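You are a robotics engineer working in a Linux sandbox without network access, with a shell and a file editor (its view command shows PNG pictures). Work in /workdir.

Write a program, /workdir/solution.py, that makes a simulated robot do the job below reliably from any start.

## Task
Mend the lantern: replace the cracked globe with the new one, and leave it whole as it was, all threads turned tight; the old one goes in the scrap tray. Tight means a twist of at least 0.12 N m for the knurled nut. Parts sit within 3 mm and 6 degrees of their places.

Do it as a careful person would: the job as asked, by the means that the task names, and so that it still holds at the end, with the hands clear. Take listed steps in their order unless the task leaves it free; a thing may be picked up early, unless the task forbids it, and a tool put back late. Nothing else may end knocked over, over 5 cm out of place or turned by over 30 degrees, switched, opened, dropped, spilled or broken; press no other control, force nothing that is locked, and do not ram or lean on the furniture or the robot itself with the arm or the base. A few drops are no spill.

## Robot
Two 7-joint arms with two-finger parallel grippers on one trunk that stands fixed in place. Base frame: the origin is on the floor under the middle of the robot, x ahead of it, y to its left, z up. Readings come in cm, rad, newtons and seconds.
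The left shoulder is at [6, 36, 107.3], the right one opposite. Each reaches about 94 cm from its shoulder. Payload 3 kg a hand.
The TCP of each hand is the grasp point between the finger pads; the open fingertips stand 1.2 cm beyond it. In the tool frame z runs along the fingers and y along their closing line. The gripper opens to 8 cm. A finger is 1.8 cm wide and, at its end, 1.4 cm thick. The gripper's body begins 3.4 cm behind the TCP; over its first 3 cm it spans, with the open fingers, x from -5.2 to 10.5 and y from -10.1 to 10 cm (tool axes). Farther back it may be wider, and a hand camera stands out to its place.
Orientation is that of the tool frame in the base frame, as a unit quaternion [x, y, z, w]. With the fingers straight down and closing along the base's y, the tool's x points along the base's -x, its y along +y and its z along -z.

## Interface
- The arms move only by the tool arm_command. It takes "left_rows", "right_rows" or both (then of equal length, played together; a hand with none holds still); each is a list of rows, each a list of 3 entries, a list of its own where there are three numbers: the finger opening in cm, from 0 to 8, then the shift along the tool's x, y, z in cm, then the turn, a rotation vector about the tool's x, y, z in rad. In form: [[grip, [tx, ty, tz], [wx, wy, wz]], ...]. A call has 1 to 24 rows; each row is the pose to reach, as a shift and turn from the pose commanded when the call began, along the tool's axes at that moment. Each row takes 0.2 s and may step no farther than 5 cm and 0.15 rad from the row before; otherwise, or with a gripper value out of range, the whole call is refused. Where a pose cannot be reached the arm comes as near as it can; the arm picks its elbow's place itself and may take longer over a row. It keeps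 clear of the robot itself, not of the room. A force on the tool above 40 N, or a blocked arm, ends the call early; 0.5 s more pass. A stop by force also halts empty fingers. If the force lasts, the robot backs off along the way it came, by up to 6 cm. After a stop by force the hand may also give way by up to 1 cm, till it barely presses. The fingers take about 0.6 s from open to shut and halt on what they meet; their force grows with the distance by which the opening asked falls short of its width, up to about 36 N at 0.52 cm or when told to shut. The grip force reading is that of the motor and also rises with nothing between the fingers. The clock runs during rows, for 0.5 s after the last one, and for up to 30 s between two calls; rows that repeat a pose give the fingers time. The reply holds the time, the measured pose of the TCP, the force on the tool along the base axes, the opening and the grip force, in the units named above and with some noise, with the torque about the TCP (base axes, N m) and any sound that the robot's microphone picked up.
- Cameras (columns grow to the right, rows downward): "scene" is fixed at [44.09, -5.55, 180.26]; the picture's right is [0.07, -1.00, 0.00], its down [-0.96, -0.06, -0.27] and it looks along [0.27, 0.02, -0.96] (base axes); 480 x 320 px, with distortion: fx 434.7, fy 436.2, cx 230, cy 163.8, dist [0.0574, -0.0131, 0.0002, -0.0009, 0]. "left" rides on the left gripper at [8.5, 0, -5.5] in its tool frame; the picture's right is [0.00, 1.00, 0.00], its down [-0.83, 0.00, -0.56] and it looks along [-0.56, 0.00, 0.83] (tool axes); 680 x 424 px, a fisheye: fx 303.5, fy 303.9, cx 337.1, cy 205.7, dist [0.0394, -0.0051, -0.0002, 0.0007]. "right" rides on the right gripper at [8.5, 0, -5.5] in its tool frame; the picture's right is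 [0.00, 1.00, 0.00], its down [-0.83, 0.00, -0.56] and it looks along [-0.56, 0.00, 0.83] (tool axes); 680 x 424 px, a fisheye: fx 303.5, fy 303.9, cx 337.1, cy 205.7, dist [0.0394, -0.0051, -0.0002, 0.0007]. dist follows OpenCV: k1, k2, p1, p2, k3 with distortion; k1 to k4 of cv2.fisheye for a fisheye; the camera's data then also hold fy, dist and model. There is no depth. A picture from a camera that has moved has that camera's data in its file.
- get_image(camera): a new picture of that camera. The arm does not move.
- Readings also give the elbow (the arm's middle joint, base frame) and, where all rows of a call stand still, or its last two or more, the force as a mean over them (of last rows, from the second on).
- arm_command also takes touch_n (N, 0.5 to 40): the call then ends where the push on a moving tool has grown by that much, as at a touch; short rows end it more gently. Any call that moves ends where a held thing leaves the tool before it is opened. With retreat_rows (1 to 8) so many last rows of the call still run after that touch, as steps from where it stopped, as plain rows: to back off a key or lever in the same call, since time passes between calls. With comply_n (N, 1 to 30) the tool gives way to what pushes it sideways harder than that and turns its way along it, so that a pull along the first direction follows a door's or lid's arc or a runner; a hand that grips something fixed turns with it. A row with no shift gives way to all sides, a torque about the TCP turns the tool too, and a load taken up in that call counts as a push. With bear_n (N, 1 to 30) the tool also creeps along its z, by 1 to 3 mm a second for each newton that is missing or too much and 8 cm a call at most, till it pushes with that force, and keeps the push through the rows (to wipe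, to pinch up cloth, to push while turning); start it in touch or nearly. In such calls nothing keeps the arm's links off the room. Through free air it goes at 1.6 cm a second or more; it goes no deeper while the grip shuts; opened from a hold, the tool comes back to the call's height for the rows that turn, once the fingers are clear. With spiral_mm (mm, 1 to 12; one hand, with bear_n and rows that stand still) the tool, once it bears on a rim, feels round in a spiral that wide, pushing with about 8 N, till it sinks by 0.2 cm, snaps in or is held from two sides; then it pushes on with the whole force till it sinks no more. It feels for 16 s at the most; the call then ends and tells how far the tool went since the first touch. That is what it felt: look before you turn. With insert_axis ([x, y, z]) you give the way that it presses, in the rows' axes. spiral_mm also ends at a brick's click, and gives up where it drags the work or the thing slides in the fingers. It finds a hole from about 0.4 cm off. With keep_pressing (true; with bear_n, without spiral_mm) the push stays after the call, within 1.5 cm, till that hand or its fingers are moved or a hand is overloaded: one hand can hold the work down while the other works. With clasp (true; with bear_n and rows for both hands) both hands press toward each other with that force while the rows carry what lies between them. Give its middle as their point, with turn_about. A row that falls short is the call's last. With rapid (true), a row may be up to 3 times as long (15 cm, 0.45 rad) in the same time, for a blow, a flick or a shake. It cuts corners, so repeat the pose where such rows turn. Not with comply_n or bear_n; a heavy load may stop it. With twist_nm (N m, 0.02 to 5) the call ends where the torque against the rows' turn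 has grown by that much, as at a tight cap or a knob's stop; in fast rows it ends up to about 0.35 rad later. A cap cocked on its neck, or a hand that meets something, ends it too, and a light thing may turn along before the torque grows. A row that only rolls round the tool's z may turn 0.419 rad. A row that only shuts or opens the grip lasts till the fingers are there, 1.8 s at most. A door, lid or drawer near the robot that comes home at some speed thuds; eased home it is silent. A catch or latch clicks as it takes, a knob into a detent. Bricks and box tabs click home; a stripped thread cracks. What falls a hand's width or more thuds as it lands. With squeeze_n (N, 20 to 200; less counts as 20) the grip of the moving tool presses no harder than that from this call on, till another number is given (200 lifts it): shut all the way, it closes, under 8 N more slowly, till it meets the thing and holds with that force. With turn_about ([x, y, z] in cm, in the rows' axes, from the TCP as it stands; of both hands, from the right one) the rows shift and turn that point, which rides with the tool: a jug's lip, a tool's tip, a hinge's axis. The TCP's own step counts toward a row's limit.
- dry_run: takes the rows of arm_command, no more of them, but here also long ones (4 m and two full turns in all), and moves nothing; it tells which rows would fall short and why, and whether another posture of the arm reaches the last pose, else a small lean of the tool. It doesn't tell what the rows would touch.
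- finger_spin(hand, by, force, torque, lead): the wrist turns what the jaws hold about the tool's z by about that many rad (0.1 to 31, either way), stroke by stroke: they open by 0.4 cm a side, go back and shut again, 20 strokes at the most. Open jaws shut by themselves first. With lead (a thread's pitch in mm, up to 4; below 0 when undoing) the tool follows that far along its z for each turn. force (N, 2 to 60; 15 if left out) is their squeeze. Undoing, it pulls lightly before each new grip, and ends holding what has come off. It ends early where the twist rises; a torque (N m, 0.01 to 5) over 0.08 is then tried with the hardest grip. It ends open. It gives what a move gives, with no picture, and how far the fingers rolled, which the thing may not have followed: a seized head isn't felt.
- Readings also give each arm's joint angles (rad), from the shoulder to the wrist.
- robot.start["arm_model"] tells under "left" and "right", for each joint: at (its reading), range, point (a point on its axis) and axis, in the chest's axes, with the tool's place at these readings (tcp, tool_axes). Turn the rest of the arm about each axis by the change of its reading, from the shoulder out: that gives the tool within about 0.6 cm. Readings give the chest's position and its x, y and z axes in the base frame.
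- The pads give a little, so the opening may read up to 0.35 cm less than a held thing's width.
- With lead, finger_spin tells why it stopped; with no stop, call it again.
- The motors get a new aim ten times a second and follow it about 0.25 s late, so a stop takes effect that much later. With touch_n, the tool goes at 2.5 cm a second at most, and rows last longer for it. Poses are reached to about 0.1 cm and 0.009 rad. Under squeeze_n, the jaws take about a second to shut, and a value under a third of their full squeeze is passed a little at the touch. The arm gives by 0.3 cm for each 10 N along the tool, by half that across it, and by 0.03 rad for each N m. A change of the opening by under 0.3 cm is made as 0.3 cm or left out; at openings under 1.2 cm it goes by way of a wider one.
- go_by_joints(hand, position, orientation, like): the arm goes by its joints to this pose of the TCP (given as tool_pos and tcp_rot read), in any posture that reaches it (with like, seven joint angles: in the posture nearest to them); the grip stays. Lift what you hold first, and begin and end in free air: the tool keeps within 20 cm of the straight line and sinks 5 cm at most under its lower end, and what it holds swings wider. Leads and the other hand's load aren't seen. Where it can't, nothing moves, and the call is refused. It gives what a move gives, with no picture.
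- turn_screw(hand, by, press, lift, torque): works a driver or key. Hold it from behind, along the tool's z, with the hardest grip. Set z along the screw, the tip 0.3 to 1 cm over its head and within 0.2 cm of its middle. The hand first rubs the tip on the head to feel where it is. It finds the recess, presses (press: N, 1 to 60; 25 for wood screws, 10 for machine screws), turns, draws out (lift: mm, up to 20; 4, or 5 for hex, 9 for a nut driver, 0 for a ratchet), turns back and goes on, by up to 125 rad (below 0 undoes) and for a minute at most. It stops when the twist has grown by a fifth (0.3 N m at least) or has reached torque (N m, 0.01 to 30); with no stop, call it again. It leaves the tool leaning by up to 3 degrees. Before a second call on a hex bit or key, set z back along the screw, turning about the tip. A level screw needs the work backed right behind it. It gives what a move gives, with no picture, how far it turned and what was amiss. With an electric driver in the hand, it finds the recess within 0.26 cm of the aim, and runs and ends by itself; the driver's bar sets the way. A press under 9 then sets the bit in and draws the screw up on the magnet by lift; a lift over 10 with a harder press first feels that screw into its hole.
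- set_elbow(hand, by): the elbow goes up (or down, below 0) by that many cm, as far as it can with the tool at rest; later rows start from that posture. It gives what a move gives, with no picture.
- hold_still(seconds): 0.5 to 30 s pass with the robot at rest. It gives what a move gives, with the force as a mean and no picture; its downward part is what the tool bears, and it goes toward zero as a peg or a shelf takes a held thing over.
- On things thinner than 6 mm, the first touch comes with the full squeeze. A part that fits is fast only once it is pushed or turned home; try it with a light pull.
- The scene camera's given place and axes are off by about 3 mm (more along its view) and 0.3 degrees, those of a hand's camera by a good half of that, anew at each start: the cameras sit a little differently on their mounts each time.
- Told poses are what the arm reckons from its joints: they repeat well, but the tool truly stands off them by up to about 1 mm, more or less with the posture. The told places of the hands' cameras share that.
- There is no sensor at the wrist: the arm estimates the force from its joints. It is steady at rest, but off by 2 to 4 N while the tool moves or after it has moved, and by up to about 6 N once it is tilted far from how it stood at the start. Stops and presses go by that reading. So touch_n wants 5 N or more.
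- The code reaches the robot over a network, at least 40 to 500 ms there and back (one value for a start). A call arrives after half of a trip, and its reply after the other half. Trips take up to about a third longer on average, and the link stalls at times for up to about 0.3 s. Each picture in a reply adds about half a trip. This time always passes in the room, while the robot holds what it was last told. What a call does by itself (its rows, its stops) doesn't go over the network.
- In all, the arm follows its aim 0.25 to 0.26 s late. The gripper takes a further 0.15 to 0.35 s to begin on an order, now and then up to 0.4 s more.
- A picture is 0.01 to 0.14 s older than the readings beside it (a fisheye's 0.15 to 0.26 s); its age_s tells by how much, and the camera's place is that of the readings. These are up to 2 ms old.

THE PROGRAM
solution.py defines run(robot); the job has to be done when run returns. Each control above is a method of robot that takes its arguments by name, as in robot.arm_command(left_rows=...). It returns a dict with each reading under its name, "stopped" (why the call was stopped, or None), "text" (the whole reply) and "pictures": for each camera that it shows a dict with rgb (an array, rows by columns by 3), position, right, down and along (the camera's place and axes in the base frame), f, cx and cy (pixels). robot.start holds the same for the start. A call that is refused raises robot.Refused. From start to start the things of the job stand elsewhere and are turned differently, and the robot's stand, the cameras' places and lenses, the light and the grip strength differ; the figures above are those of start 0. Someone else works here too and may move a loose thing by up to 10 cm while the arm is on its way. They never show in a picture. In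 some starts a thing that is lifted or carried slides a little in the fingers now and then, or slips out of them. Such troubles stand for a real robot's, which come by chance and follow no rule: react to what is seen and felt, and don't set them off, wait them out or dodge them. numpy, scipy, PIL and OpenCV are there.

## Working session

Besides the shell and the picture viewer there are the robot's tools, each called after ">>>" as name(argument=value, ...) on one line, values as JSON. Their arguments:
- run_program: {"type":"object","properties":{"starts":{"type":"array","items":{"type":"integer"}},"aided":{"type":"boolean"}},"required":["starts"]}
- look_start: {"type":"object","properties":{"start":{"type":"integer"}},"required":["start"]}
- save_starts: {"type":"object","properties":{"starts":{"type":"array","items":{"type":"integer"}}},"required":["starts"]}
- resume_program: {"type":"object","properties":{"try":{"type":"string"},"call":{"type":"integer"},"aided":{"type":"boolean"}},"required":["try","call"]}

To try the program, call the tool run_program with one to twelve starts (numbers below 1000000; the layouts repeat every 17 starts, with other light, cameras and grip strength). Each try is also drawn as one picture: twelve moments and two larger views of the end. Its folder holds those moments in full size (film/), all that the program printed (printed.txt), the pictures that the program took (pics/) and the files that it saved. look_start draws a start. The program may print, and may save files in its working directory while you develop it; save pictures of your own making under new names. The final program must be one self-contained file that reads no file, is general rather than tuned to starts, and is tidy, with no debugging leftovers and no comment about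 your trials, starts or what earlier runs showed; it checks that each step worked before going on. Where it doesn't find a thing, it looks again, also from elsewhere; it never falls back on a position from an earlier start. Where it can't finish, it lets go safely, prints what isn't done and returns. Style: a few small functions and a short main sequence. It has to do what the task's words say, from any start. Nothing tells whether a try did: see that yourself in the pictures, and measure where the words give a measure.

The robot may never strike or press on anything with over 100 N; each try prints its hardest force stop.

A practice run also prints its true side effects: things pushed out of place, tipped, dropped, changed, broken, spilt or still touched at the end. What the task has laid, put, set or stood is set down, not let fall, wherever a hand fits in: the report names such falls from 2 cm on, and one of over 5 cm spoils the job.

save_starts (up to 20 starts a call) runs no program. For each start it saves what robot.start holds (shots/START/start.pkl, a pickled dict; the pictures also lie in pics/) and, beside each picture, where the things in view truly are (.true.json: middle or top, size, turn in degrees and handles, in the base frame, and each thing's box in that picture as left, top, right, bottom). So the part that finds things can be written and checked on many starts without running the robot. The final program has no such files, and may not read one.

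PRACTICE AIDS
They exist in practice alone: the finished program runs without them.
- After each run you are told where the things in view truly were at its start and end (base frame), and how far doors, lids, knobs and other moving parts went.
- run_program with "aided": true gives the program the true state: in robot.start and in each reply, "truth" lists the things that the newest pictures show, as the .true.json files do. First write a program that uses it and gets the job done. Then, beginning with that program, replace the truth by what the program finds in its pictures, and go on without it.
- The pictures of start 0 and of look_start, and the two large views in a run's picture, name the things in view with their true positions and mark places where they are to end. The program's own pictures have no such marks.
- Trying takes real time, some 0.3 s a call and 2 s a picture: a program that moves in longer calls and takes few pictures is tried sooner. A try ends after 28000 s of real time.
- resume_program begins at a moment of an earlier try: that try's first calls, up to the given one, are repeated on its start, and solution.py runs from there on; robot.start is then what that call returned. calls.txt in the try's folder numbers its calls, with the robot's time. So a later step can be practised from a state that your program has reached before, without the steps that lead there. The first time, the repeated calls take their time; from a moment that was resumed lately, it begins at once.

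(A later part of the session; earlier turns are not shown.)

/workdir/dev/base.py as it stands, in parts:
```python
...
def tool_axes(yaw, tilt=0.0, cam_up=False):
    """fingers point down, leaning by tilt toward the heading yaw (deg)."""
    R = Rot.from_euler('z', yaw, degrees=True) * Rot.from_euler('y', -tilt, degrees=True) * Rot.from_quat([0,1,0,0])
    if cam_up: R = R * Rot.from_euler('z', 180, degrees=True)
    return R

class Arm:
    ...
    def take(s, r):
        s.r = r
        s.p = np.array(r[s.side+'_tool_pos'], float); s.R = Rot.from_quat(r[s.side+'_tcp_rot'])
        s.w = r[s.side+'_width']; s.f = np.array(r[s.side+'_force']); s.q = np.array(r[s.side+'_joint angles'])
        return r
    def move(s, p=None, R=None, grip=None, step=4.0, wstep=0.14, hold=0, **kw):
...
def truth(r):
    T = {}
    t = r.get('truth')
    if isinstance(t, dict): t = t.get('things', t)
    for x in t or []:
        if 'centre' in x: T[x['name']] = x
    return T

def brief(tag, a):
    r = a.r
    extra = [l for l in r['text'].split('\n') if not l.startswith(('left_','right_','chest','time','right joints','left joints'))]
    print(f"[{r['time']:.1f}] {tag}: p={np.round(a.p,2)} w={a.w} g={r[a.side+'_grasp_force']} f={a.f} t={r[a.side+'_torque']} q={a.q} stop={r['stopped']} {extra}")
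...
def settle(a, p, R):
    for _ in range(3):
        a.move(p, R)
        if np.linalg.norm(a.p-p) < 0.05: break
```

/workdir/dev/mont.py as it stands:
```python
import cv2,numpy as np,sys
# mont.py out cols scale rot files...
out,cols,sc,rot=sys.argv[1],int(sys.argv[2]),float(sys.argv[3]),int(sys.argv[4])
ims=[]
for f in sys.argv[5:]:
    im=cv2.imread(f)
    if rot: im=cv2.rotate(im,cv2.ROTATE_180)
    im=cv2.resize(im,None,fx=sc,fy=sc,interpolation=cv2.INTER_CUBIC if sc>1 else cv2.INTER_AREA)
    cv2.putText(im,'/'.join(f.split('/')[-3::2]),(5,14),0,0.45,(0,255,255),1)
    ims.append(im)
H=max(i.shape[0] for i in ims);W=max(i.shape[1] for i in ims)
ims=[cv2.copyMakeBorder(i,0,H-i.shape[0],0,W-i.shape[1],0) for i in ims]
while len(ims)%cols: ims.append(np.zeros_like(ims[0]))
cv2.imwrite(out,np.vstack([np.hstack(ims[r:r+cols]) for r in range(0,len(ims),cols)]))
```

>>> resume_program(try="005_start0", call=74, aided=true)

```text
start 0: the program ran to its end; ended at 548 s after 86 calls; force stops 1, the hardest at 50 N; side effects: none; picture: runs/006_start0/film.png
truly, at the start (base frame, cm): new globe middle [68.1, -4.5, 77.7], turned -153.0 degrees; lantern hood middle [73.0, -19.0, 91.6], turned -90.0 degrees; knurled nut middle [73.0, -19.0, 94.7], turned -90.0 degrees; cracked globe middle [73.0, -19.0, 86.6], turned -90.0 degrees; scrap tray top [73.0, 17.0, 74.4], turned -90.0 degrees; scrap tray middle [73.0, 17.0, 75.7], turned -90.0 degrees; gas lantern valve knob middle [68.4, -19.0, 81.2], turned to 0.0 degrees (shut 0.0, open 180.0)
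truly, at the end (base frame, cm): new globe middle [72.9, -18.9, 86.6], turned -100.0 degrees; lantern hood middle [77.2, -35.8, 76.0], turned -90.0 degrees; knurled nut middle [72.8, -18.9, 94.7], turned 78.0 degrees; cracked globe middle [72.9, 17.0, 78.1], turned -125.0 degrees; scrap tray top [73.0, 17.0, 74.4], turned -90.0 degrees; gas lantern valve knob middle [68.2, -18.6, 81.2], turned to 0.0 degrees (shut 0.0, open 180.0); gas lantern middle [72.8, -18.9, 84.2], turned -94.0 degrees; gas lantern leaflet middle [102.3, -7.6, 87.3], turned -71.0 degrees; scrap tray middle [73.0, 17.0, 75.7], turned -90.0 degrees
truly, parts that move: gas lantern valve knob turns from 0 (shut) to 180 (open) degrees: 0 at the start, 0 to 0 on the way, 0 at the end
7] q=[-0.52   0.846  1.037  1.543 -0.761  1.199  0.654] stop=stopped in row 7 (right hand): the force on the tool changed by as much as was asked; the commanded pose now lies on the row's line, as far along as the tool got ['stops so far: 1, the hardest at 50 N', "stopped in row 7 (right hand): the force on the tool changed by as much as was asked; the commanded pose now lies on the row's line, as far along as the tool got"]
   truth {'new globe': ([73.0, -19.0, 86.6], -97.0, 0), 'lantern hood': ([77.2, -35.8, 76.0], -90.0, 0), 'knurled nut': ([73.0, -19.0, 95.3], 80.0, 0), 'cracked globe': ([72.9, 17.0, 78.1], -125.0, 0), 'gas lantern': ([73.0, -19.0, 84.2], -90.0, 0)}
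[444.5] spin: p=[ 73.   -18.95  95.66] w=3.83 g=0.0 f=[ 1.2 -0.2  0.7] t=[0.26, 0.0, 0.12] q=[ 0.244  0.543  0.007  1.599 -0.012  0.991  1.494] stop=None ['stops so far: 1, the hardest at 50 N', 'fingers rolled: 16.93', 'strokes: 6']
   truth {'new globe': ([73.0, -19.0, 86.6], -97.0, 0), 'lantern hood': ([77.2, -35.8, 76.0], -90.0, 0), 'knurled nut': ([73.0, -19.0, 95.0], -172.0, 0), 'cracked globe': ([72.9, 17.0, 78.1], -125.0, 0), 'gas lantern': ([73.0, -19.0, 84.2], -90.0, 0)}
[508.6] spin: p=[ 73.01 -19.01  95.41] w=3.83 g=0.1 f=[ 1.4  1.  -0.2] t=[0.07, 0.1, 0.23] q=[ 0.407  0.559 -0.187  1.588  0.094  1.005  1.794] stop=None ['stops so far: 1, the hardest at 50 N', 'fingers rolled: 16.057', 'strokes: 6']
   truth {'new globe': ([73.1, -19.0, 86.6], -97.0, 0), 'lantern hood': ([77.2, -35.8, 76.0], -90.0, 0), 'knurled nut': ([73.0, -19.0, 94.8], -12.0, 0), 'cracked globe': ([72.9, 17.0, 78.1], -125.0, 0), 'gas lantern': ([73.0, -19.0, 84.2], -90.0, 0)}
[545.7] spin: p=[ 73.05 -18.87  95.29] w=3.78 g=0.0 f=[ 0.2 -0.2 -0.2] t=[0.01, -0.03, 0.09] q=[ 0.194  0.555  0.072  1.588 -0.061  1.     0.223] stop=the twist at the wrist rose to the torque asked for ['stops so far: 1, the hardest at 50 N', 'fingers rolled: 4.573', 'strokes: 4', 'stopped: the twist at the wrist rose to the torque asked for']
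   truth {'new globe': ([72.9, -18.9, 86.6], -100.0, 0), 'lantern hood': ([77.2, -35.8, 76.0], -90.0, 0), 'knurled nut': ([72.8, -18.9, 94.7], 78.0, 0), 'cracked globe': ([72.9, 17.0, 78.1], -125.0, 0), 'gas lantern': ([72.8, -18.9, 84.2], -94.0, 0)}
   truth {'new globe': ([72.9, -18.9, 86.6], -100.0, 0), 'lantern hood': ([77.2, -35.8, 76.0], -90.0, 0), 'knurled nut': ([72.8, -18.9, 94.7], 78.0, 0), 'cracked globe': ([72.9, 17.0, 78.1], -125.0, 0), 'gas lantern': ([72.8, -18.9, 84.2], -94.0, 0)}
```

```bash
cd /workdir; cat > dev/short.py <<'E'
import sys,re
for l in open(sys.argv[1]):
    l=l.rstrip().replace("'",'').replace('lantern hood','hood').replace('knurled ','').replace(' globe','').replace('gas ','')
    l=re.sub(r'the force on the tool changed.*?got','TOUCH',l)
    l=re.sub(r' t=\[.*?\]','',l); l=re.sub(r'\s+',' ',l)
    print(l[:int(sys.argv[2]) if len(sys.argv)>2 else 250])
E
python3 dev/short.py runs/006_start0/printed.txt | head -60; P=runs/006_start0/pics; F=$(ls $P/*_right.png | tail -24 | head -20); python3 dev/mont.py /tmp/m.png 4 0.72 1 $F
```

```text
[285.9] away: p=[ 57.94 -24.86 108.17] w=7.94 g=0.0 f=[1.5 1.8 0. ] q=[-1.829 0.534 1.909 2.501 -1.361 0.211 0.846] stop=None []
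[288.3] L over: p=[63.1 5.17 92.01] w=7.99 g=0.0 f=[0.8 0.5 0.7] q=[ 0.319 0.48 0.195 1.813 -0.122 0.859 0.047] stop=None []
 truth {new: ([68.1, -4.5, 77.7], -153.0, 0), hood: ([78.0, -40.1, 76.0], -90.0, 0), nut: ([64.0, -40.0, 75.0], 83.0, 0), cracked: ([63.2, 5.2, 77.7], -125.0, 0), lantern: ([73.0, -19.0, 84.2], -90.0, 0)}
[292.9] L shut: p=[63.27 5.2 80.03] w=5.75 g=35.7 f=[ 0. -0.2 1.2] q=[ 0.344 0.698 0.159 1.801 -0.169 0.653 0.077] stop=None []
 truth {new: ([68.1, -4.5, 77.7], -153.0, 0), hood: ([78.0, -40.1, 76.0], -90.0, 0), nut: ([64.0, -40.0, 75.0], 83.0, 0), cracked: ([63.2, 5.2, 77.8], -125.0, 0), lantern: ([73.0, -19.0, 84.2], -90.0, 0)}
 truth {new: ([68.1, -4.5, 77.7], -153.0, 0), hood: ([78.0, -40.1, 76.0], -90.0, 0), nut: ([64.0, -40.0, 75.0], 83.0, 0), cracked: ([73.0, 17.1, 85.7], -125.0, 0), lantern: ([73.0, -19.0, 84.2], -90.0, 0)}
[300.6] L touch: p=[73.06 17.01 80.42] w=5.75 g=35.9 f=[1.2 0.7 0.6] q=[ 0.168 0.808 0.127 1.578 -0.133 0.763 -0.171] stop=stopped in row 8 (left hand): TOUCH ["stopped in row 8 (left hand): TOUCH"]
 truth {new: ([68.1, -4.5, 77.7], -153.0, 0), hood: ([78.0, -40.1, 76.0], -90.0, 0), nut: ([64.0, -40.0, 75.0], 83.0, 0), cracked: ([73.0, 17.0, 78.2], -125.0, 0), lantern: ([73.0, -19.0, 84.2], -90.0, 0)}
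 truth {new: ([68.1, -4.5, 77.7], -153.0, 0), hood: ([78.0, -40.1, 76.0], -90.0, 0), nut: ([64.0, -40.0, 75.0], 83.0, 0), cracked: ([72.9, 17.0, 78.1], -125.0, 0), lantern: ([73.0, -19.0, 84.2], -90.0, 0)}
[310.2] over new: p=[ 67.87 -4.56 102.5 ] w=7.94 g=0.0 f=[ 0.9 0.1 -1.2] q=[-0.478 0.531 1.026 1.958 -1.567 0.525 1.442] stop=None []
 truth {new: ([68.1, -4.5, 77.7], -153.0, 0), hood: ([78.0, -40.1, 76.0], -90.0, 0), nut: ([64.0, -40.0, 75.0], 83.0, 0), cracked: ([72.9, 17.0, 78.1], -125.0, 0), lantern: ([73.0, -19.0, 84.2], -90.0, 0)}
[312.4] over new: p=[68. -4.62 86.52] w=7.94 g=0.0 f=[ 2.4 0.8 -0.4] q=[-0.312 0.827 0.834 1.887 -2.066 0.569 1.799] stop=None []
 truth {new: ([68.1, -4.5, 77.7], -153.0, 0), hood: ([78.0, -40.1, 76.0], -90.0, 0), nut: ([64.0, -40.0, 75.0], 83.0, 0), cracked: ([72.9, 17.0, 78.1], -125.0, 0), lantern: ([73.0, -19.0, 84.2], -90.0, 0)}
[315.1] at new: p=[67.87 -4.53 80.48] w=7.94 g=0.0 f=[ 1.1 -0.2 -2. ] q=[-0.258 0.949 0.78 1.833 -2.204 0.604 1.885] stop=None []
 truth {new: ([68.1, -4.5, 77.7], -153.0, 0), hood: ([78.0, -40.1, 76.0], -90.0, 0), nut: ([64.0, -40.0, 75.0], 83.0, 0), cracked: ([72.9, 17.0, 78.1], -125.0, 0), lantern: ([73.0, -19.0, 84.2], -90.0, 0)}
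[317.4] shut: p=[67.85 -4.51 80.49] w=5.72 g=36.4 f=[ 0.9 -0.1 -2. ] q=[-0.258 0.949 0.78 1.834 -2.204 0.604 1.885] stop=None []
 truth {new: ([68.1, -4.4, 77.7], -154.0, 0), hood: ([78.0, -40.1, 76.0], -90.0, 0), nut: ([64.0, -40.0, 75.0], 83.0, 0), cracked: ([72.9, 17.0, 78.1], -125.0, 0), lantern: ([73.0, -19.0, 84.2], -90.0, 0)}
[319.9] up: p=[ 67.96 -4.63 103.5 ] w=5.67 g=34.4 f=[ 2.1 0.3 -2.8] q=[-0.49 0.513 1.038 1.957 -1.532 0.522 1.41 ] stop=None []
 truth {new: ([68.4, -4.5, 100.7], -158.0, 0), hood: ([78.0, -40.1, 76.0], -90.0, 0), nut: ([64.0, -40.0, 75.0], 83.0, 0), cracked: ([72.9, 17.0, 78.1], -125.0, 0), lantern: ([73.0, -19.0, 84.2], -90.0, 0)}
[324.9] over rod: p=[ 72.92 -19.18 103.4 ] w=5.67 g=34.4 f=[ 0.9 0.7 -1.1] q=[-1.025 1.297 1.524 1.843 -0.873 0.768 -0.635] stop=None []
 truth {new: ([73.1, -18.7, 100.7], -98.0, 0), hood: ([78.0, -40.1, 76.0], -90.0, 0), nut: ([64.0, -40.0, 75.0], 83.0, 0), cracked: ([72.9, 17.0, 78.1], -125.0, 0), lantern: ([73.0, -19.0, 84.2], -90.0, 0)}
[330.3] over seat: p=[ 72.88 -19.17 90.94] w=5.67 g=34.4 f=[ 2.4 0.9 -1.4] q=[-0.984 1.403 1.326 1.861 -1.005 0.595 -0.67 ] stop=None []
 truth {new: ([73.1, -18.7, 88.2], -99.0, 0), hood: ([78.0, -40.1, 76.0], -90.0, 0), nut: ([64.0, -40.0, 75.0], 83.0, 0), cracked: ([72.9, 17.0, 78.1], -125.0, 0), lantern: ([73.0, -19.0, 84.2], -90.0, 0)}
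[332.7] seat: p=[ 72.89 -19.13 90.1 ] w=5.67 g=34.2 f=[ 2.4 1.3 -1. ] q=[-0.977 1.41 1.312 1.857 -1.007 0.583 -0.677] stop=stopped in row 6 (right hand): TOUCH ["stopped in row 6 (right hand): TOUCH"]
 truth {new: ([73.1, -18.6, 87.4], -99.0, 0), hood: ([78.0, -40.1, 76.0], -90.0, 0), nut: ([64.0, -40.0, 75.0], 83.0, 0), cracked: ([72.9, 17.0, 78.1], -125.0, 0), lantern: ([73.0, -19.0, 84.2], -90.0, 0)}
 truth {new: ([73.0, -18.9, 86.6], -97.0, 0), hood: ([78.0, -40.1, 76.0], -90.0, 0), nut: ([64.0, -40.0, 75.0], 83.0, 0), cracked: ([72.9, 17.0, 78.1], -125.0, 0), lantern: ([73.0, -19.0, 84.2], -90.0, 0)}
[336.5] up: p=[ 72.98 -19.2 102.12] w=7.97 g=0.0 f=[ 2.4 1.5 -1.3] q=[-1.025 1.297 1.499 1.855 -0.895 0.735 -0.628] stop=None []
 truth {new: ([73.0, -18.9, 86.6], -97.0, 0), hood: ([78.0, -40.1, 76.0], -90.0, 0), nut: ([64.0, -40.0, 75.0], 83.0, 0), cracked: ([72.9, 17.0, 78.1], -125.0, 0), lantern: ([73.0, -19.0, 84.2], -90.0, 0)}
[342.1] over hood: p=[ 77.97 -40.11 84.93] w=7.97 g=0.0 f=[0.1 1.3 0.4] q=[-0.714 1.087 0.948 1.401 -0.92 1.129 0.374] stop=None []
 truth {new: ([73.0, -18.9, 86.6], -97.0, 0), hood: ([78.0, -40.1, 76.0], -90.0, 0), nut: ([64.0, -40.0, 75.0], 83.0, 0), cracked: ([72.9, 17.0, 78.1], -125.0, 0), lantern: ([73.0, -19.0, 84.2], -90.0, 0), oil can: ([115.0, -57.0, 83.3], -75.0, 0)}
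[347.6] hood: p=[ 78.01 -40.04 77.77] w=3.75 g=35.6 f=[0.3 1.1 0.3] q=[-0.668 1.199 0.88 1.356 -0.976 1.047 0.384] stop=None []
 truth {new: ([73.0, -18.9, 86.6], -97.0, 0), hood: ([78.0, -40.0, 76.0], -90.0, 0), nut: ([64.0, -40.0, 75.0], 83.0, 0), cracked: ([72.9, 17.0, 78.1], -125.0, 0), lantern: ([73.0, -19.0, 84.2], -90.0, 0), oil can: ([115.0, -57.0, 83.3], -75.0, 0)}
 truth {new: ([73.0, -18.9, 86.6], -97.0, 0), hood: ([77.2, -35.8, 76.0], -90.0, 0), nut: ([64.0, -40.0, 75.0], 83.0, 0), cracked: ([72.9, 17.0, 78.1], -125.0, 0), lantern: ([73.0, -19.0, 84.2], -90.0, 0)}
[357.6] over: p=[ 73.12 -19.03 95.61] w=0.0 g=25.8 f=[1.7 0.6 8.4] q=[-0.531 0.869 1.058 1.543 -0.799 1.203 0.672] stop=None [stops so far: 1, the hardest at 50 N]
 truth {new: ([73.0, -19.0, 86.6], -97.0, 0), hood: ([77.2, -35.8, 76.0], -90.0, 0), nut: ([64.0, -40.0, 75.0], 83.0, 0), cracked: ([72.9, 17.0, 78.1], -125.0, 0), lantern: ([73.0, -19.0, 84.2], -90.0, 0)}
[359.4] hood seat: p=[ 73.11 -19.04 95.62] w=0.0 g=25.6 f=[0.2 0.7 0.4] q=[-0.531 0.866 1.054 1.546 -0.796 1.199 0.67 ] stop=stopped in row 2 (right hand): TOUCH [stops so far: 1, the hardest at 50 N, "stopped in row 2 (right hand): TOUCH"]
 truth {new: ([73.0, -19.0, 86.6], -97.0, 0), hood: ([77.2, -35.8, 76.0], -90.0, 0), nut: ([64.0, -40.0, 75.0], 83.0, 0), cracked: ([72.9, 17.0, 78.1], -125.0, 0), lantern: ([73.0, -19.0, 84.2], -90.0, 0)}
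 truth {new: ([73.0, -19.0, 86.6], -97.0, 0), hood: ([77.2, -35.8, 76.0], -90.0, 0), nut: ([64.0, -40.0, 75.0], 83.0, 0), cracked: ([72.9, 17.0, 78.1], -125.0, 0), lantern: ([73.0, -19.0, 84.2], -90.0, 0)}
 truth {new: ([73.0, -19.0, 86.6], -97.0, 0), hood: ([77.2, -35.8, 76.0], -90.0, 0), nut: ([64.0, -40.0, 75.0], 83.0, 0), cracked: ([72.9, 17.0, 78.1], -125.0, 0), lantern: ([73.0, -19.0, 84.2], -90.0, 0)}
[372.1] nut: p=[ 64. -40.09 75.57] w=2.43 g=35.7 f=[0.5 0.8 0.8] q=[-0.922 0.941 0.841 1.977 -1.075 0.756 0.592] stop=None [stops so far: 1, the hardest at 50 N]
 truth {new: ([73.0, -19.0, 86.6], -97.0, 0), hood: ([77.2, -35.8, 76.0], -90.0, 0), nut: ([64.0, -40.0, 75.1], 83.0, 0), cracked: ([72.9, 17.0, 78.1], -125.0, 0), lantern: ([73.0, -19.0, 84.2], -90.0, 0)}
 truth {new: ([73.0, -19.0, 86.6], -97.0, 0), hood: ([77.2, -35.8, 76.0], -90.0, 0), nut: ([73.0, -19.0, 98.3], 80.0, 0), cracked: ([72.9, 17.0, 78.1], -125.0, 0), lantern: ([73.0, -19.0, 84.2], -90.0, 0)}
[378.3] over: p=[ 72.98 -19. 96.79] w=2.4 g=36.1 f=[0.9 0.3 0.8] q=[-0.527 0.841 1.049 1.539 -0.757 1.213 0.653] stop=None [stops so far: 1, the hardest at 50 N]
 truth {new: ([73.0, -19.0, 86.6], -97.0, 0), hood: ([77.2, -35.8, 76.0], -90.0, 0), nut: ([72.9, -19.0, 96.1], 80.0, 0), cracked: ([72.9, 17.0, 78.1], -125.0, 0), lantern: ([73.0, -19.0, 84.2], -90.0, 0)}
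[381.0] nut seat: p=[ 73. -19.01 95.97] w=2.4 g=35.4 f=[1.6 1.5 0.8] q=[-0.52 0.846 1.037 1.543 -0.761 1.199 0.654] stop=stopped in row 7 (right hand): TOUCH [stops so far: 1, the hardest at 50 N, "stopped in row 7 (right hand): TOUCH"]
 truth {new: ([73.0, -19.0, 86.6], -97.0, 0), hood: ([77.2, -35.8, 76.0], -90.0, 0), nut: ([73.0, -19.0, 95.3], 80.0, 0), cracked: ([72.9, 17.0, 78.1], -125.0, 0), lantern: ([73.0, -19.0, 84.2], -90.0, 0)}
[444.5] spin: p=[ 73. -18.95 95.66] w=3.83 g=0.0 f=[ 1.2 -0.2 0.7] q=[ 0.244 0.543 0.007 1.599 -0.012 0.991 1.494] stop=None [stops so far: 1, the hardest at 50 N, fingers rolled: 16.93, strokes: 6]
 truth {new: ([73.0, -19.0, 86.6], -97.0, 0), hood: ([77.2, -35.8, 76.0], -90.0, 0), nut: ([73.0, -19.0, 95.0], -172.0, 0), cracked: ([72.9, 17.0, 78.1], -125.0, 0), lantern: ([73.0, -19.0, 84.2], -90.0, 0)}
[508.6] spin: p=[ 73.01 -19.01 95.41] w=3.83 g=0.1 f=[ 1.4 1. -0.2] q=[ 0.407 0.559 -0.187 1.588 0.094 1.005 1.794] stop=None [stops so far: 1, the hardest at 50 N, fingers rolled: 16.057, strokes: 6]
 truth {new: ([73.1, -19.0, 86.6], -97.0, 0), hood: ([77.2, -35.8, 76.0], -90.0, 0), nut: ([73.0, -19.0, 94.8], -12.0, 0), cracked: ([72.9, 17.0, 78.1], -125.0, 0), lantern: ([73.0, -19.0, 84.2], -90.0, 0)}
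[545.7] spin: p=[ 73.05 -18.87 95.29] w=3.78 g=0.0 f=[ 0.2 -0.2 -0.2] q=[ 0.194 0.555 0.072 1.588 -0.061 1. 0.223] stop=the twist at the wrist rose to the torque asked for [stops so far: 1, the hardest at 50 N, fingers rolled: 4.573, strokes: 4, stop
 truth {new: ([72.9, -18.9, 86.6], -100.0, 0), hood: ([77.2, -35.8, 76.0], -90.0, 0), nut: ([72.8, -18.9, 94.7], 78.0, 0), cracked: ([72.9, 17.0, 78.1], -125.0, 0), lantern: ([72.8, -18.9, 84.2], -94.0, 0)}
 truth {new: ([72.9, -18.9, 86.6], -100.0, 0), hood: ([77.2, -35.8, 76.0], -90.0, 0), nut: ([72.8, -18.9, 94.7], 78.0, 0), cracked: ([72.9, 17.0, 78.1], -125.0, 0), lantern: ([72.8, -18.9, 84.2], -94.0, 0)}
```

View /tmp/m.png

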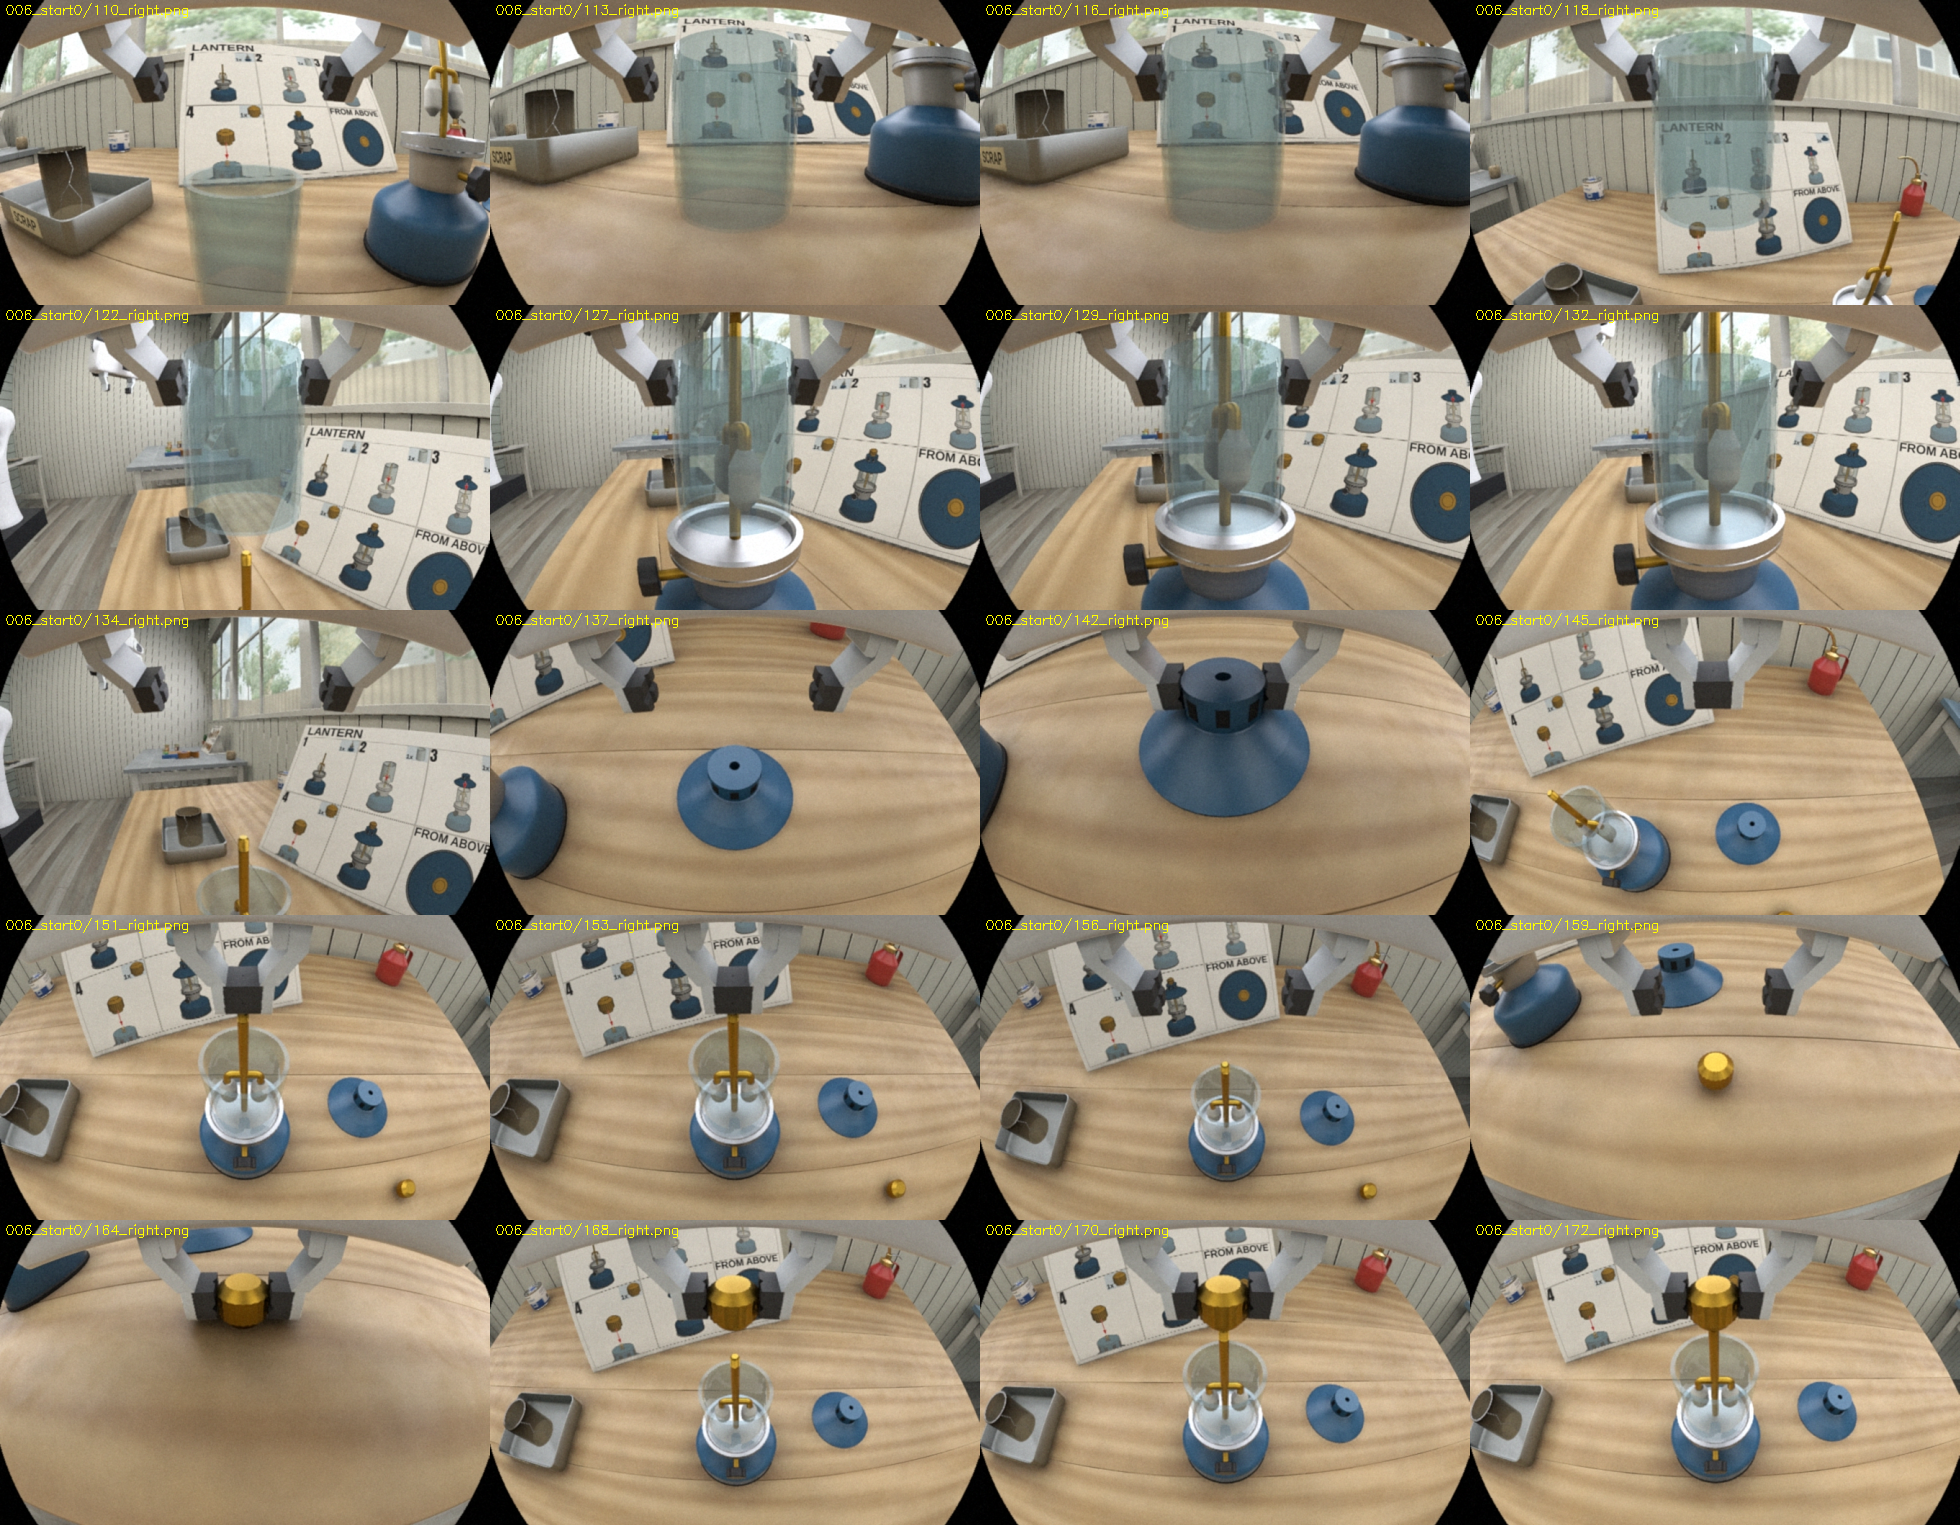

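```bash
cd /workdir; tail -9 runs/006_start0/calls.txt; cat > dev/e6.py <<'E'
def run(robot):
    a = Arm(robot, 'right'); U=np.array([0,0,1.])
    def yaws():
        T = truth(robot.get_image(camera='right'))
        return (T['knurled nut']['yaw'], T['knurled nut']['centre'], T['gas lantern']['yaw'], T['gas lantern']['centre'])
    def roll(d, **kw):
        n = max(1,int(np.ceil(abs(d)/kw.pop('st',0.4))))
        rows=[[a.grip,[0,0,0],[0,0,d*k/n]] for k in range(1,n+1)]
        a.take(robot.arm_command(right_rows=rows, **kw))
    a.grip=3.8
    print(robot.start['text'], yaws())
    roll(-4.6); a.move(a.p-0.1*U); a.move(grip=0); brief('grip', a); print(yaws())
    roll(3.6); brief('roll', a); print(yaws())
    for k in range(16):
        roll(0.08, st=0.04); t1=a.r['right_torque']
        a.take(robot.hold_still(seconds=1.0)); print(k, a.q[6], t1, a.r['right_torque'], a.f, yaws())
E
cat dev/base.py dev/e6.py > solution.py
```

```text
152 381.3 s get_image
153 444.5 s finger_spin
154 444.8 s get_image
155 508.6 s finger_spin
156 508.9 s get_image
157 545.7 s finger_spin
158 545.9 s get_image
159 547.8 s arm_command
160 548.1 s get_image
```

>>> resume_program(try="006_start0", call=155, aided=true)

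```text
start 0: the program ran to its end; ended at 453 s after 55 calls; force stops 3, the hardest at 46 N; side effects: none; picture: runs/007_start0/film.png
truly, at the start (base frame, cm): new globe middle [68.1, -4.5, 77.7], turned -153.0 degrees; lantern hood middle [73.0, -19.0, 91.6], turned -90.0 degrees; knurled nut middle [73.0, -19.0, 94.7], turned -90.0 degrees; cracked globe middle [73.0, -19.0, 86.6], turned -90.0 degrees; scrap tray top [73.0, 17.0, 74.4], turned -90.0 degrees; scrap tray middle [73.0, 17.0, 75.7], turned -90.0 degrees; gas lantern valve knob middle [68.4, -19.0, 81.2], turned to 0.0 degrees (shut 0.0, open 180.0)
truly, at the end (base frame, cm): new globe middle [72.8, -18.6, 86.6], turned -94.0 degrees; lantern hood middle [78.0, -40.2, 76.0], turned -89.0 degrees; knurled nut middle [64.0, -40.0, 75.0], turned 83.0 degrees; cracked globe middle [73.0, 17.0, 78.1], turned -125.0 degrees; scrap tray top [73.0, 17.0, 74.4], turned -90.0 degrees; gas lantern valve knob middle [68.2, -18.6, 81.2], turned to 0.0 degrees (shut 0.0, open 180.0); gas lantern middle [72.8, -18.7, 84.2], turned -91.0 degrees; gas lantern leaflet middle [102.3, -7.6, 87.3], turned -71.0 degrees; scrap tray middle [73.0, 17.0, 75.7], turned -90.0 degrees
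truly, parts that move: gas lantern valve knob turns from 0 (shut) to 180 (open) degrees: 0 at the start, 0 to 0 on the way, 0 at the end
: the jaws are shut, and hold nothing (83.0, [64.0, -40.0, 75.0], -91.0, [72.8, -18.7, 84.2])
[394.5] grip: p=[ 72.   -13.08  94.66] w=0.0 g=28.3 f=[0.1 1.5 1.2] t=[-0.21, 0.0, 0.13] q=[-0.56   1.47   1.651  1.482 -1.496  1.655 -3.643] stop=None ['stops so far: 3, the hardest at 46 N']
(83.0, [64.0, -40.0, 75.0], -91.0, [72.8, -18.7, 84.2])
[397.6] roll: p=[ 72.05 -13.06  94.64] w=0.0 g=27.5 f=[0.7 0.9 1. ] t=[-0.09, 0.07, 0.18] q=[-0.559  1.396  1.581  1.478 -1.419  1.597 -0.042] stop=None ['stops so far: 3, the hardest at 46 N']
(83.0, [64.0, -40.0, 75.0], -91.0, [72.8, -18.7, 84.2])
0 0.026 [0.01, 0.0, 0.19] [0.01, -0.01, 0.2] [-0.3  0.1  0.1] (83.0, [64.0, -40.0, 75.0], -91.0, [72.8, -18.7, 84.2])
1 0.108 [-0.06, 0.07, 0.2] [-0.09, 0.06, 0.21] [0.2 1.1 0.1] (83.0, [64.0, -40.0, 75.0], -91.0, [72.8, -18.7, 84.2])
2 0.192 [-0.03, 0.11, 0.19] [-0.03, 0.12, 0.18] [0.6 0.6 0.5] (83.0, [64.0, -40.0, 75.0], -91.0, [72.8, -18.7, 84.2])
3 0.272 [0.19, 0.02, 0.24] [0.18, 0.03, 0.25] [ 0.7 -0.9  0.1] (83.0, [64.0, -40.0, 75.0], -91.0, [72.8, -18.7, 84.2])
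4 0.349 [0.13, 0.13, 0.19] [0.13, 0.12, 0.18] [ 1.4 -0.7  0.8] (83.0, [64.0, -40.0, 75.0], -91.0, [72.8, -18.7, 84.2])
5 0.426 [0.12, -0.1, 0.13] [0.11, -0.08, 0.13] [ 0.1  0.  -0.3] (83.0, [64.0, -40.0, 75.0], -91.0, [72.8, -18.7, 84.2])
6 0.503 [-0.06, -0.05, 0.15] [-0.05, -0.04, 0.15] [ 0.4  1.2 -0.4] (83.0, [64.0, -40.0, 75.0], -91.0, [72.8, -18.7, 84.2])
7 0.588 [0.04, -0.03, 0.16] [0.04, -0.03, 0.17] [0.4 0.8 0.9] (83.0, [64.0, -40.0, 75.0], -91.0, [72.8, -18.7, 84.2])
8 0.667 [0.05, -0.06, 0.09] [0.04, -0.05, 0.1] [0.  0.8 0.7] (83.0, [64.0, -40.0, 75.0], -91.0, [72.8, -18.7, 84.2])
9 0.74 [-0.06, -0.15, 0.14] [-0.07, -0.15, 0.13] [-0.5  1.4  0.3] (83.0, [64.0, -40.0, 75.0], -91.0, [72.8, -18.7, 84.2])
10 0.824 [0.13, 0.01, 0.15] [0.13, 0.02, 0.15] [ 0.9  0.  -0.1] (83.0, [64.0, -40.0, 75.0], -91.0, [72.8, -18.7, 84.2])
11 0.909 [0.06, 0.02, 0.08] [0.1, 0.0, 0.1] [0.9 0.4 1. ] (83.0, [64.0, -40.0, 75.0], -91.0, [72.8, -18.7, 84.2])
12 0.981 [0.18, 0.01, 0.13] [0.18, 0.02, 0.13] [ 1.  -0.3  0.2] (83.0, [64.0, -40.0, 75.0], -91.0, [72.8, -18.7, 84.2])
13 1.068 [0.09, -0.05, 0.14] [0.09, -0.07, 0.14] [0.5 0.4 0.7] (83.0, [64.0, -40.0, 75.0], -91.0, [72.8, -18.7, 84.2])
14 1.145 [0.1, -0.04, 0.13] [0.1, -0.05, 0.13] [ 0.3 -0.1  1. ] (83.0, [64.0, -40.0, 75.0], -91.0, [72.8, -18.7, 84.2])
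15 1.225 [-0.03, -0.17, 0.1] [-0.05, -0.18, 0.09] [-0.8  0.9  0.5] (83.0, [64.0, -40.0, 75.0], -91.0, [72.8, -18.7, 84.2])
```

```bash
cd /workdir; tail -20 runs/007_start0/printed.txt
```

```text
[394.5] grip: p=[ 72.   -13.08  94.66] w=0.0 g=28.3 f=[0.1 1.5 1.2] t=[-0.21, 0.0, 0.13] q=[-0.56   1.47   1.651  1.482 -1.496  1.655 -3.643] stop=None ['stops so far: 3, the hardest at 46 N']
(83.0, [64.0, -40.0, 75.0], -91.0, [72.8, -18.7, 84.2])
[397.6] roll: p=[ 72.05 -13.06  94.64] w=0.0 g=27.5 f=[0.7 0.9 1. ] t=[-0.09, 0.07, 0.18] q=[-0.559  1.396  1.581  1.478 -1.419  1.597 -0.042] stop=None ['stops so far: 3, the hardest at 46 N']
(83.0, [64.0, -40.0, 75.0], -91.0, [72.8, -18.7, 84.2])
0 0.026 [0.01, 0.0, 0.19] [0.01, -0.01, 0.2] [-0.3  0.1  0.1] (83.0, [64.0, -40.0, 75.0], -91.0, [72.8, -18.7, 84.2])
1 0.108 [-0.06, 0.07, 0.2] [-0.09, 0.06, 0.21] [0.2 1.1 0.1] (83.0, [64.0, -40.0, 75.0], -91.0, [72.8, -18.7, 84.2])
2 0.192 [-0.03, 0.11, 0.19] [-0.03, 0.12, 0.18] [0.6 0.6 0.5] (83.0, [64.0, -40.0, 75.0], -91.0, [72.8, -18.7, 84.2])
3 0.272 [0.19, 0.02, 0.24] [0.18, 0.03, 0.25] [ 0.7 -0.9  0.1] (83.0, [64.0, -40.0, 75.0], -91.0, [72.8, -18.7, 84.2])
4 0.349 [0.13, 0.13, 0.19] [0.13, 0.12, 0.18] [ 1.4 -0.7  0.8] (83.0, [64.0, -40.0, 75.0], -91.0, [72.8, -18.7, 84.2])
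5 0.426 [0.12, -0.1, 0.13] [0.11, -0.08, 0.13] [ 0.1  0.  -0.3] (83.0, [64.0, -40.0, 75.0], -91.0, [72.8, -18.7, 84.2])
6 0.503 [-0.06, -0.05, 0.15] [-0.05, -0.04, 0.15] [ 0.4  1.2 -0.4] (83.0, [64.0, -40.0, 75.0], -91.0, [72.8, -18.7, 84.2])
7 0.588 [0.04, -0.03, 0.16] [0.04, -0.03, 0.17] [0.4 0.8 0.9] (83.0, [64.0, -40.0, 75.0], -91.0, [72.8, -18.7, 84.2])
8 0.667 [0.05, -0.06, 0.09] [0.04, -0.05, 0.1] [0.  0.8 0.7] (83.0, [64.0, -40.0, 75.0], -91.0, [72.8, -18.7, 84.2])
9 0.74 [-0.06, -0.15, 0.14] [-0.07, -0.15, 0.13] [-0.5  1.4  0.3] (83.0, [64.0, -40.0, 75.0], -91.0, [72.8, -18.7, 84.2])
10 0.824 [0.13, 0.01, 0.15] [0.13, 0.02, 0.15] [ 0.9  0.  -0.1] (83.0, [64.0, -40.0, 75.0], -91.0, [72.8, -18.7, 84.2])
11 0.909 [0.06, 0.02, 0.08] [0.1, 0.0, 0.1] [0.9 0.4 1. ] (83.0, [64.0, -40.0, 75.0], -91.0, [72.8, -18.7, 84.2])
12 0.981 [0.18, 0.01, 0.13] [0.18, 0.02, 0.13] [ 1.  -0.3  0.2] (83.0, [64.0, -40.0, 75.0], -91.0, [72.8, -18.7, 84.2])
13 1.068 [0.09, -0.05, 0.14] [0.09, -0.07, 0.14] [0.5 0.4 0.7] (83.0, [64.0, -40.0, 75.0], -91.0, [72.8, -18.7, 84.2])
14 1.145 [0.1, -0.04, 0.13] [0.1, -0.05, 0.13] [ 0.3 -0.1  1. ] (83.0, [64.0, -40.0, 75.0], -91.0, [72.8, -18.7, 84.2])
15 1.225 [-0.03, -0.17, 0.1] [-0.05, -0.18, 0.09] [-0.8  0.9  0.5] (83.0, [64.0, -40.0, 75.0], -91.0, [72.8, -18.7, 84.2])
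```

```bash
cd /workdir; cat > dev/e7.py <<'E'
def run(robot):
    a = Arm(robot, 'right'); U=np.array([0,0,1.])
    T = truth(robot.start); L = np.array(T['knurled nut']['centre'])
    def yaws():
        T = truth(robot.get_image(camera='right'))
        k = T.get('gas lantern valve knob')
        return (T['knurled nut']['yaw'], T['knurled nut']['centre'], T['cracked globe']['yaw'], T.get('gas lantern',{}).get('yaw'), k and k['centre'])
    def roll(d, **kw):
        n = max(1,int(np.ceil(abs(d)/kw.pop('st',0.4))))
        rows=[[a.grip,[0,0,0],[0,0,d*k/n]] for k in range(1,n+1)]
        a.take(robot.arm_command(right_rows=rows, **kw))
    R0 = tool_axes(0)
    a.move(L+6*U, R0, grip=4.5); settle(a, L+0.6*U, R0); a.move(grip=0); brief('grip', a); print(yaws())
    for k in range(10):
        roll(-0.1, st=0.05); print(k, a.q[6], a.r['right_torque'], a.f, yaws())
    for k in range(16):
        roll(0.1, st=0.05); print(k, a.q[6], a.r['right_torque'], a.f, yaws())
    for tq in (0.08, 0.12, 0.16, 0.2, 0.3):
        roll(-1.0); print('loosened', a.q[6], yaws())
        a.take(robot.finger_spin(hand='right', by=2.0, lead=1.0, force=15, torque=tq)); brief('spin %g'%tq, a); print(yaws())
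        a.grip = 4
        c = np.array(truth(robot.get_image(camera='right'))['knurled nut']['centre'])
        settle(a, c+0.6*U, R0); a.move(grip=0)
E
cat dev/base.py dev/e7.py > solution.py
```

```text
(no output)
```

>>> run_program(starts=[1], aided=true)

```text
start 1: the program ran to its end; ended at 166 s after 98 calls; force stops 0; side effects: lantern nut is still touched; picture: runs/008_start1/film.png
truly, at the start (base frame, cm): new globe middle [74.3, 1.4, 77.7], turned -31.0 degrees; lantern hood middle [73.0, -14.0, 91.6], turned -90.0 degrees; knurled nut middle [73.0, -14.0, 94.7], turned -90.0 degrees; cracked globe middle [73.0, -14.0, 86.6], turned -90.0 degrees; scrap tray top [73.0, 22.0, 74.4], turned -90.0 degrees; gas lantern valve knob middle [68.4, -14.0, 81.2], turned to 0.0 degrees (shut 0.0, open 180.0); gas lantern middle [73.0, -14.0, 84.2], turned -90.0 degrees; scrap tray middle [73.0, 22.0, 75.7], turned -90.0 degrees
truly, at the end (base frame, cm): new globe middle [74.3, 1.4, 77.7], turned -31.0 degrees; lantern hood middle [73.1, -13.5, 91.6], turned -55.0 degrees; knurled nut middle [73.1, -13.5, 94.7], turned -54.0 degrees; cracked globe middle [73.1, -13.5, 86.7], turned -55.0 degrees; scrap tray top [73.0, 22.0, 74.4], turned -90.0 degrees; gas lantern valve knob middle [69.4, -16.1, 81.2], turned to 0.0 degrees (shut 0.0, open 180.0); gas lantern middle [73.1, -13.5, 84.2], turned -54.0 degrees; gas lantern leaflet middle [97.5, 5.8, 87.3], turned -110.0 degrees; scrap tray middle [73.0, 22.0, 75.7], turned -90.0 degrees
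truly, parts that move: gas lantern valve knob turns from 0 (shut) to 180 (open) degrees: 0 at the start, 0 to 0 on the way, 0 at the end
81.2])
13 0.733 [-0.1, 0.08, 0.14] [ 3.4 -0.2 -3.1] (-96.0, [73.1, -14.0, 94.7], -96.0, -96.0, [68.6, -13.6, 81.2])
14 0.829 [-0.22, 0.1, 0.18] [ 1.3  0.9 -1.9] (-99.0, [73.0, -14.0, 94.7], -99.0, -99.0, [68.5, -13.3, 81.2])
15 0.923 [-0.19, -0.15, 0.15] [-1.   1.5  0.3] (-99.0, [73.0, -14.0, 94.7], -99.0, -99.0, [68.5, -13.3, 81.2])
loosened -0.019 (-43.0, [73.0, -13.9, 94.7], -99.0, -99.0, [68.5, -13.3, 81.2])
[74.5] spin 0.08: p=[ 72.95 -14.05  95.24] w=3.83 g=0.1 f=[ 0.2  0.6 -1.6] t=[-0.17, 0.08, -0.09] q=[ 0.173  0.6    0.18   1.525 -0.119  1.023  0.   ] stop=the twist at the wrist rose to the torque asked for ['fingers rolled: 0.559', 'strokes: 2', 'stopped: the twist at the wrist rose to the torque asked for']
(-80.0, [73.0, -14.0, 94.7], -99.0, -99.0, [68.5, -13.3, 81.2])
loosened -0.583 (-22.0, [73.0, -13.9, 94.7], -99.0, -98.0, [68.5, -13.3, 81.2])
[96.8] spin 0.12: p=[ 73.06 -14.01  95.35] w=3.81 g=0.0 f=[0.6 2.7 0. ] t=[-0.31, 0.07, -0.06] q=[ 0.255  0.6    0.077  1.511 -0.045  1.033  0.531] stop=the twist at the wrist rose to the torque asked for ['fingers rolled: 1.117', 'strokes: 3', 'stopped: the twist at the wrist rose to the torque asked for']
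(-86.0, [73.0, -13.9, 94.7], -98.0, -98.0, [68.5, -13.3, 81.2])
loosened -0.586 (-28.0, [73.0, -13.7, 94.7], -95.0, -95.0, [68.5, -13.3, 81.2])
[117.9] spin 0.16: p=[ 73.05 -13.79  95.34] w=3.81 g=0.0 f=[-0.3  1.8  0.4] t=[-0.25, 0.03, -0.04] q=[ 0.286  0.599  0.044  1.513 -0.031  1.028  0.67 ] stop=the twist at the wrist rose to the torque asked for ['fingers rolled: 1.1', 'strokes: 3', 'stopped: the twist at the wrist rose to the torque asked for']
(-95.0, [73.0, -13.7, 94.7], -95.0, -95.0, [68.5, -13.3, 81.2])
loosened -0.583 (-49.0, [73.0, -13.5, 94.7], -55.0, -54.0, [69.4, -16.2, 81.2])
[139.8] spin 0.2: p=[ 72.97 -13.65  95.34] w=3.83 g=0.0 f=[-0.9  1.  -1.3] t=[-0.07, -0.06, -0.11] q=[ 0.136  0.611  0.234  1.513 -0.154  1.033 -0.414] stop=the twist at the wrist rose to the torque asked for ['fingers rolled: 0.035', 'strokes: 2', 'stopped: the twist at the wrist rose to the torque asked for']
(-54.0, [73.0, -13.5, 94.7], -55.0, -54.0, [69.4, -16.2, 81.2])
loosened -0.585 (3.0, [73.0, -13.5, 94.7], -55.0, -54.0, [69.4, -16.2, 81.2])
[157.9] spin 0.3: p=[ 73.05 -13.51  95.25] w=3.85 g=0.0 f=[-0.1  0.7  1.5] t=[-0.08, 0.03, -0.12] q=[ 0.384  0.607 -0.077  1.504  0.054  1.035  1.295] stop=None ['fingers rolled: 2.007', 'strokes: 2']
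(-54.0, [73.1, -13.5, 94.7], -55.0, -54.0, [69.4, -16.1, 81.2])
```

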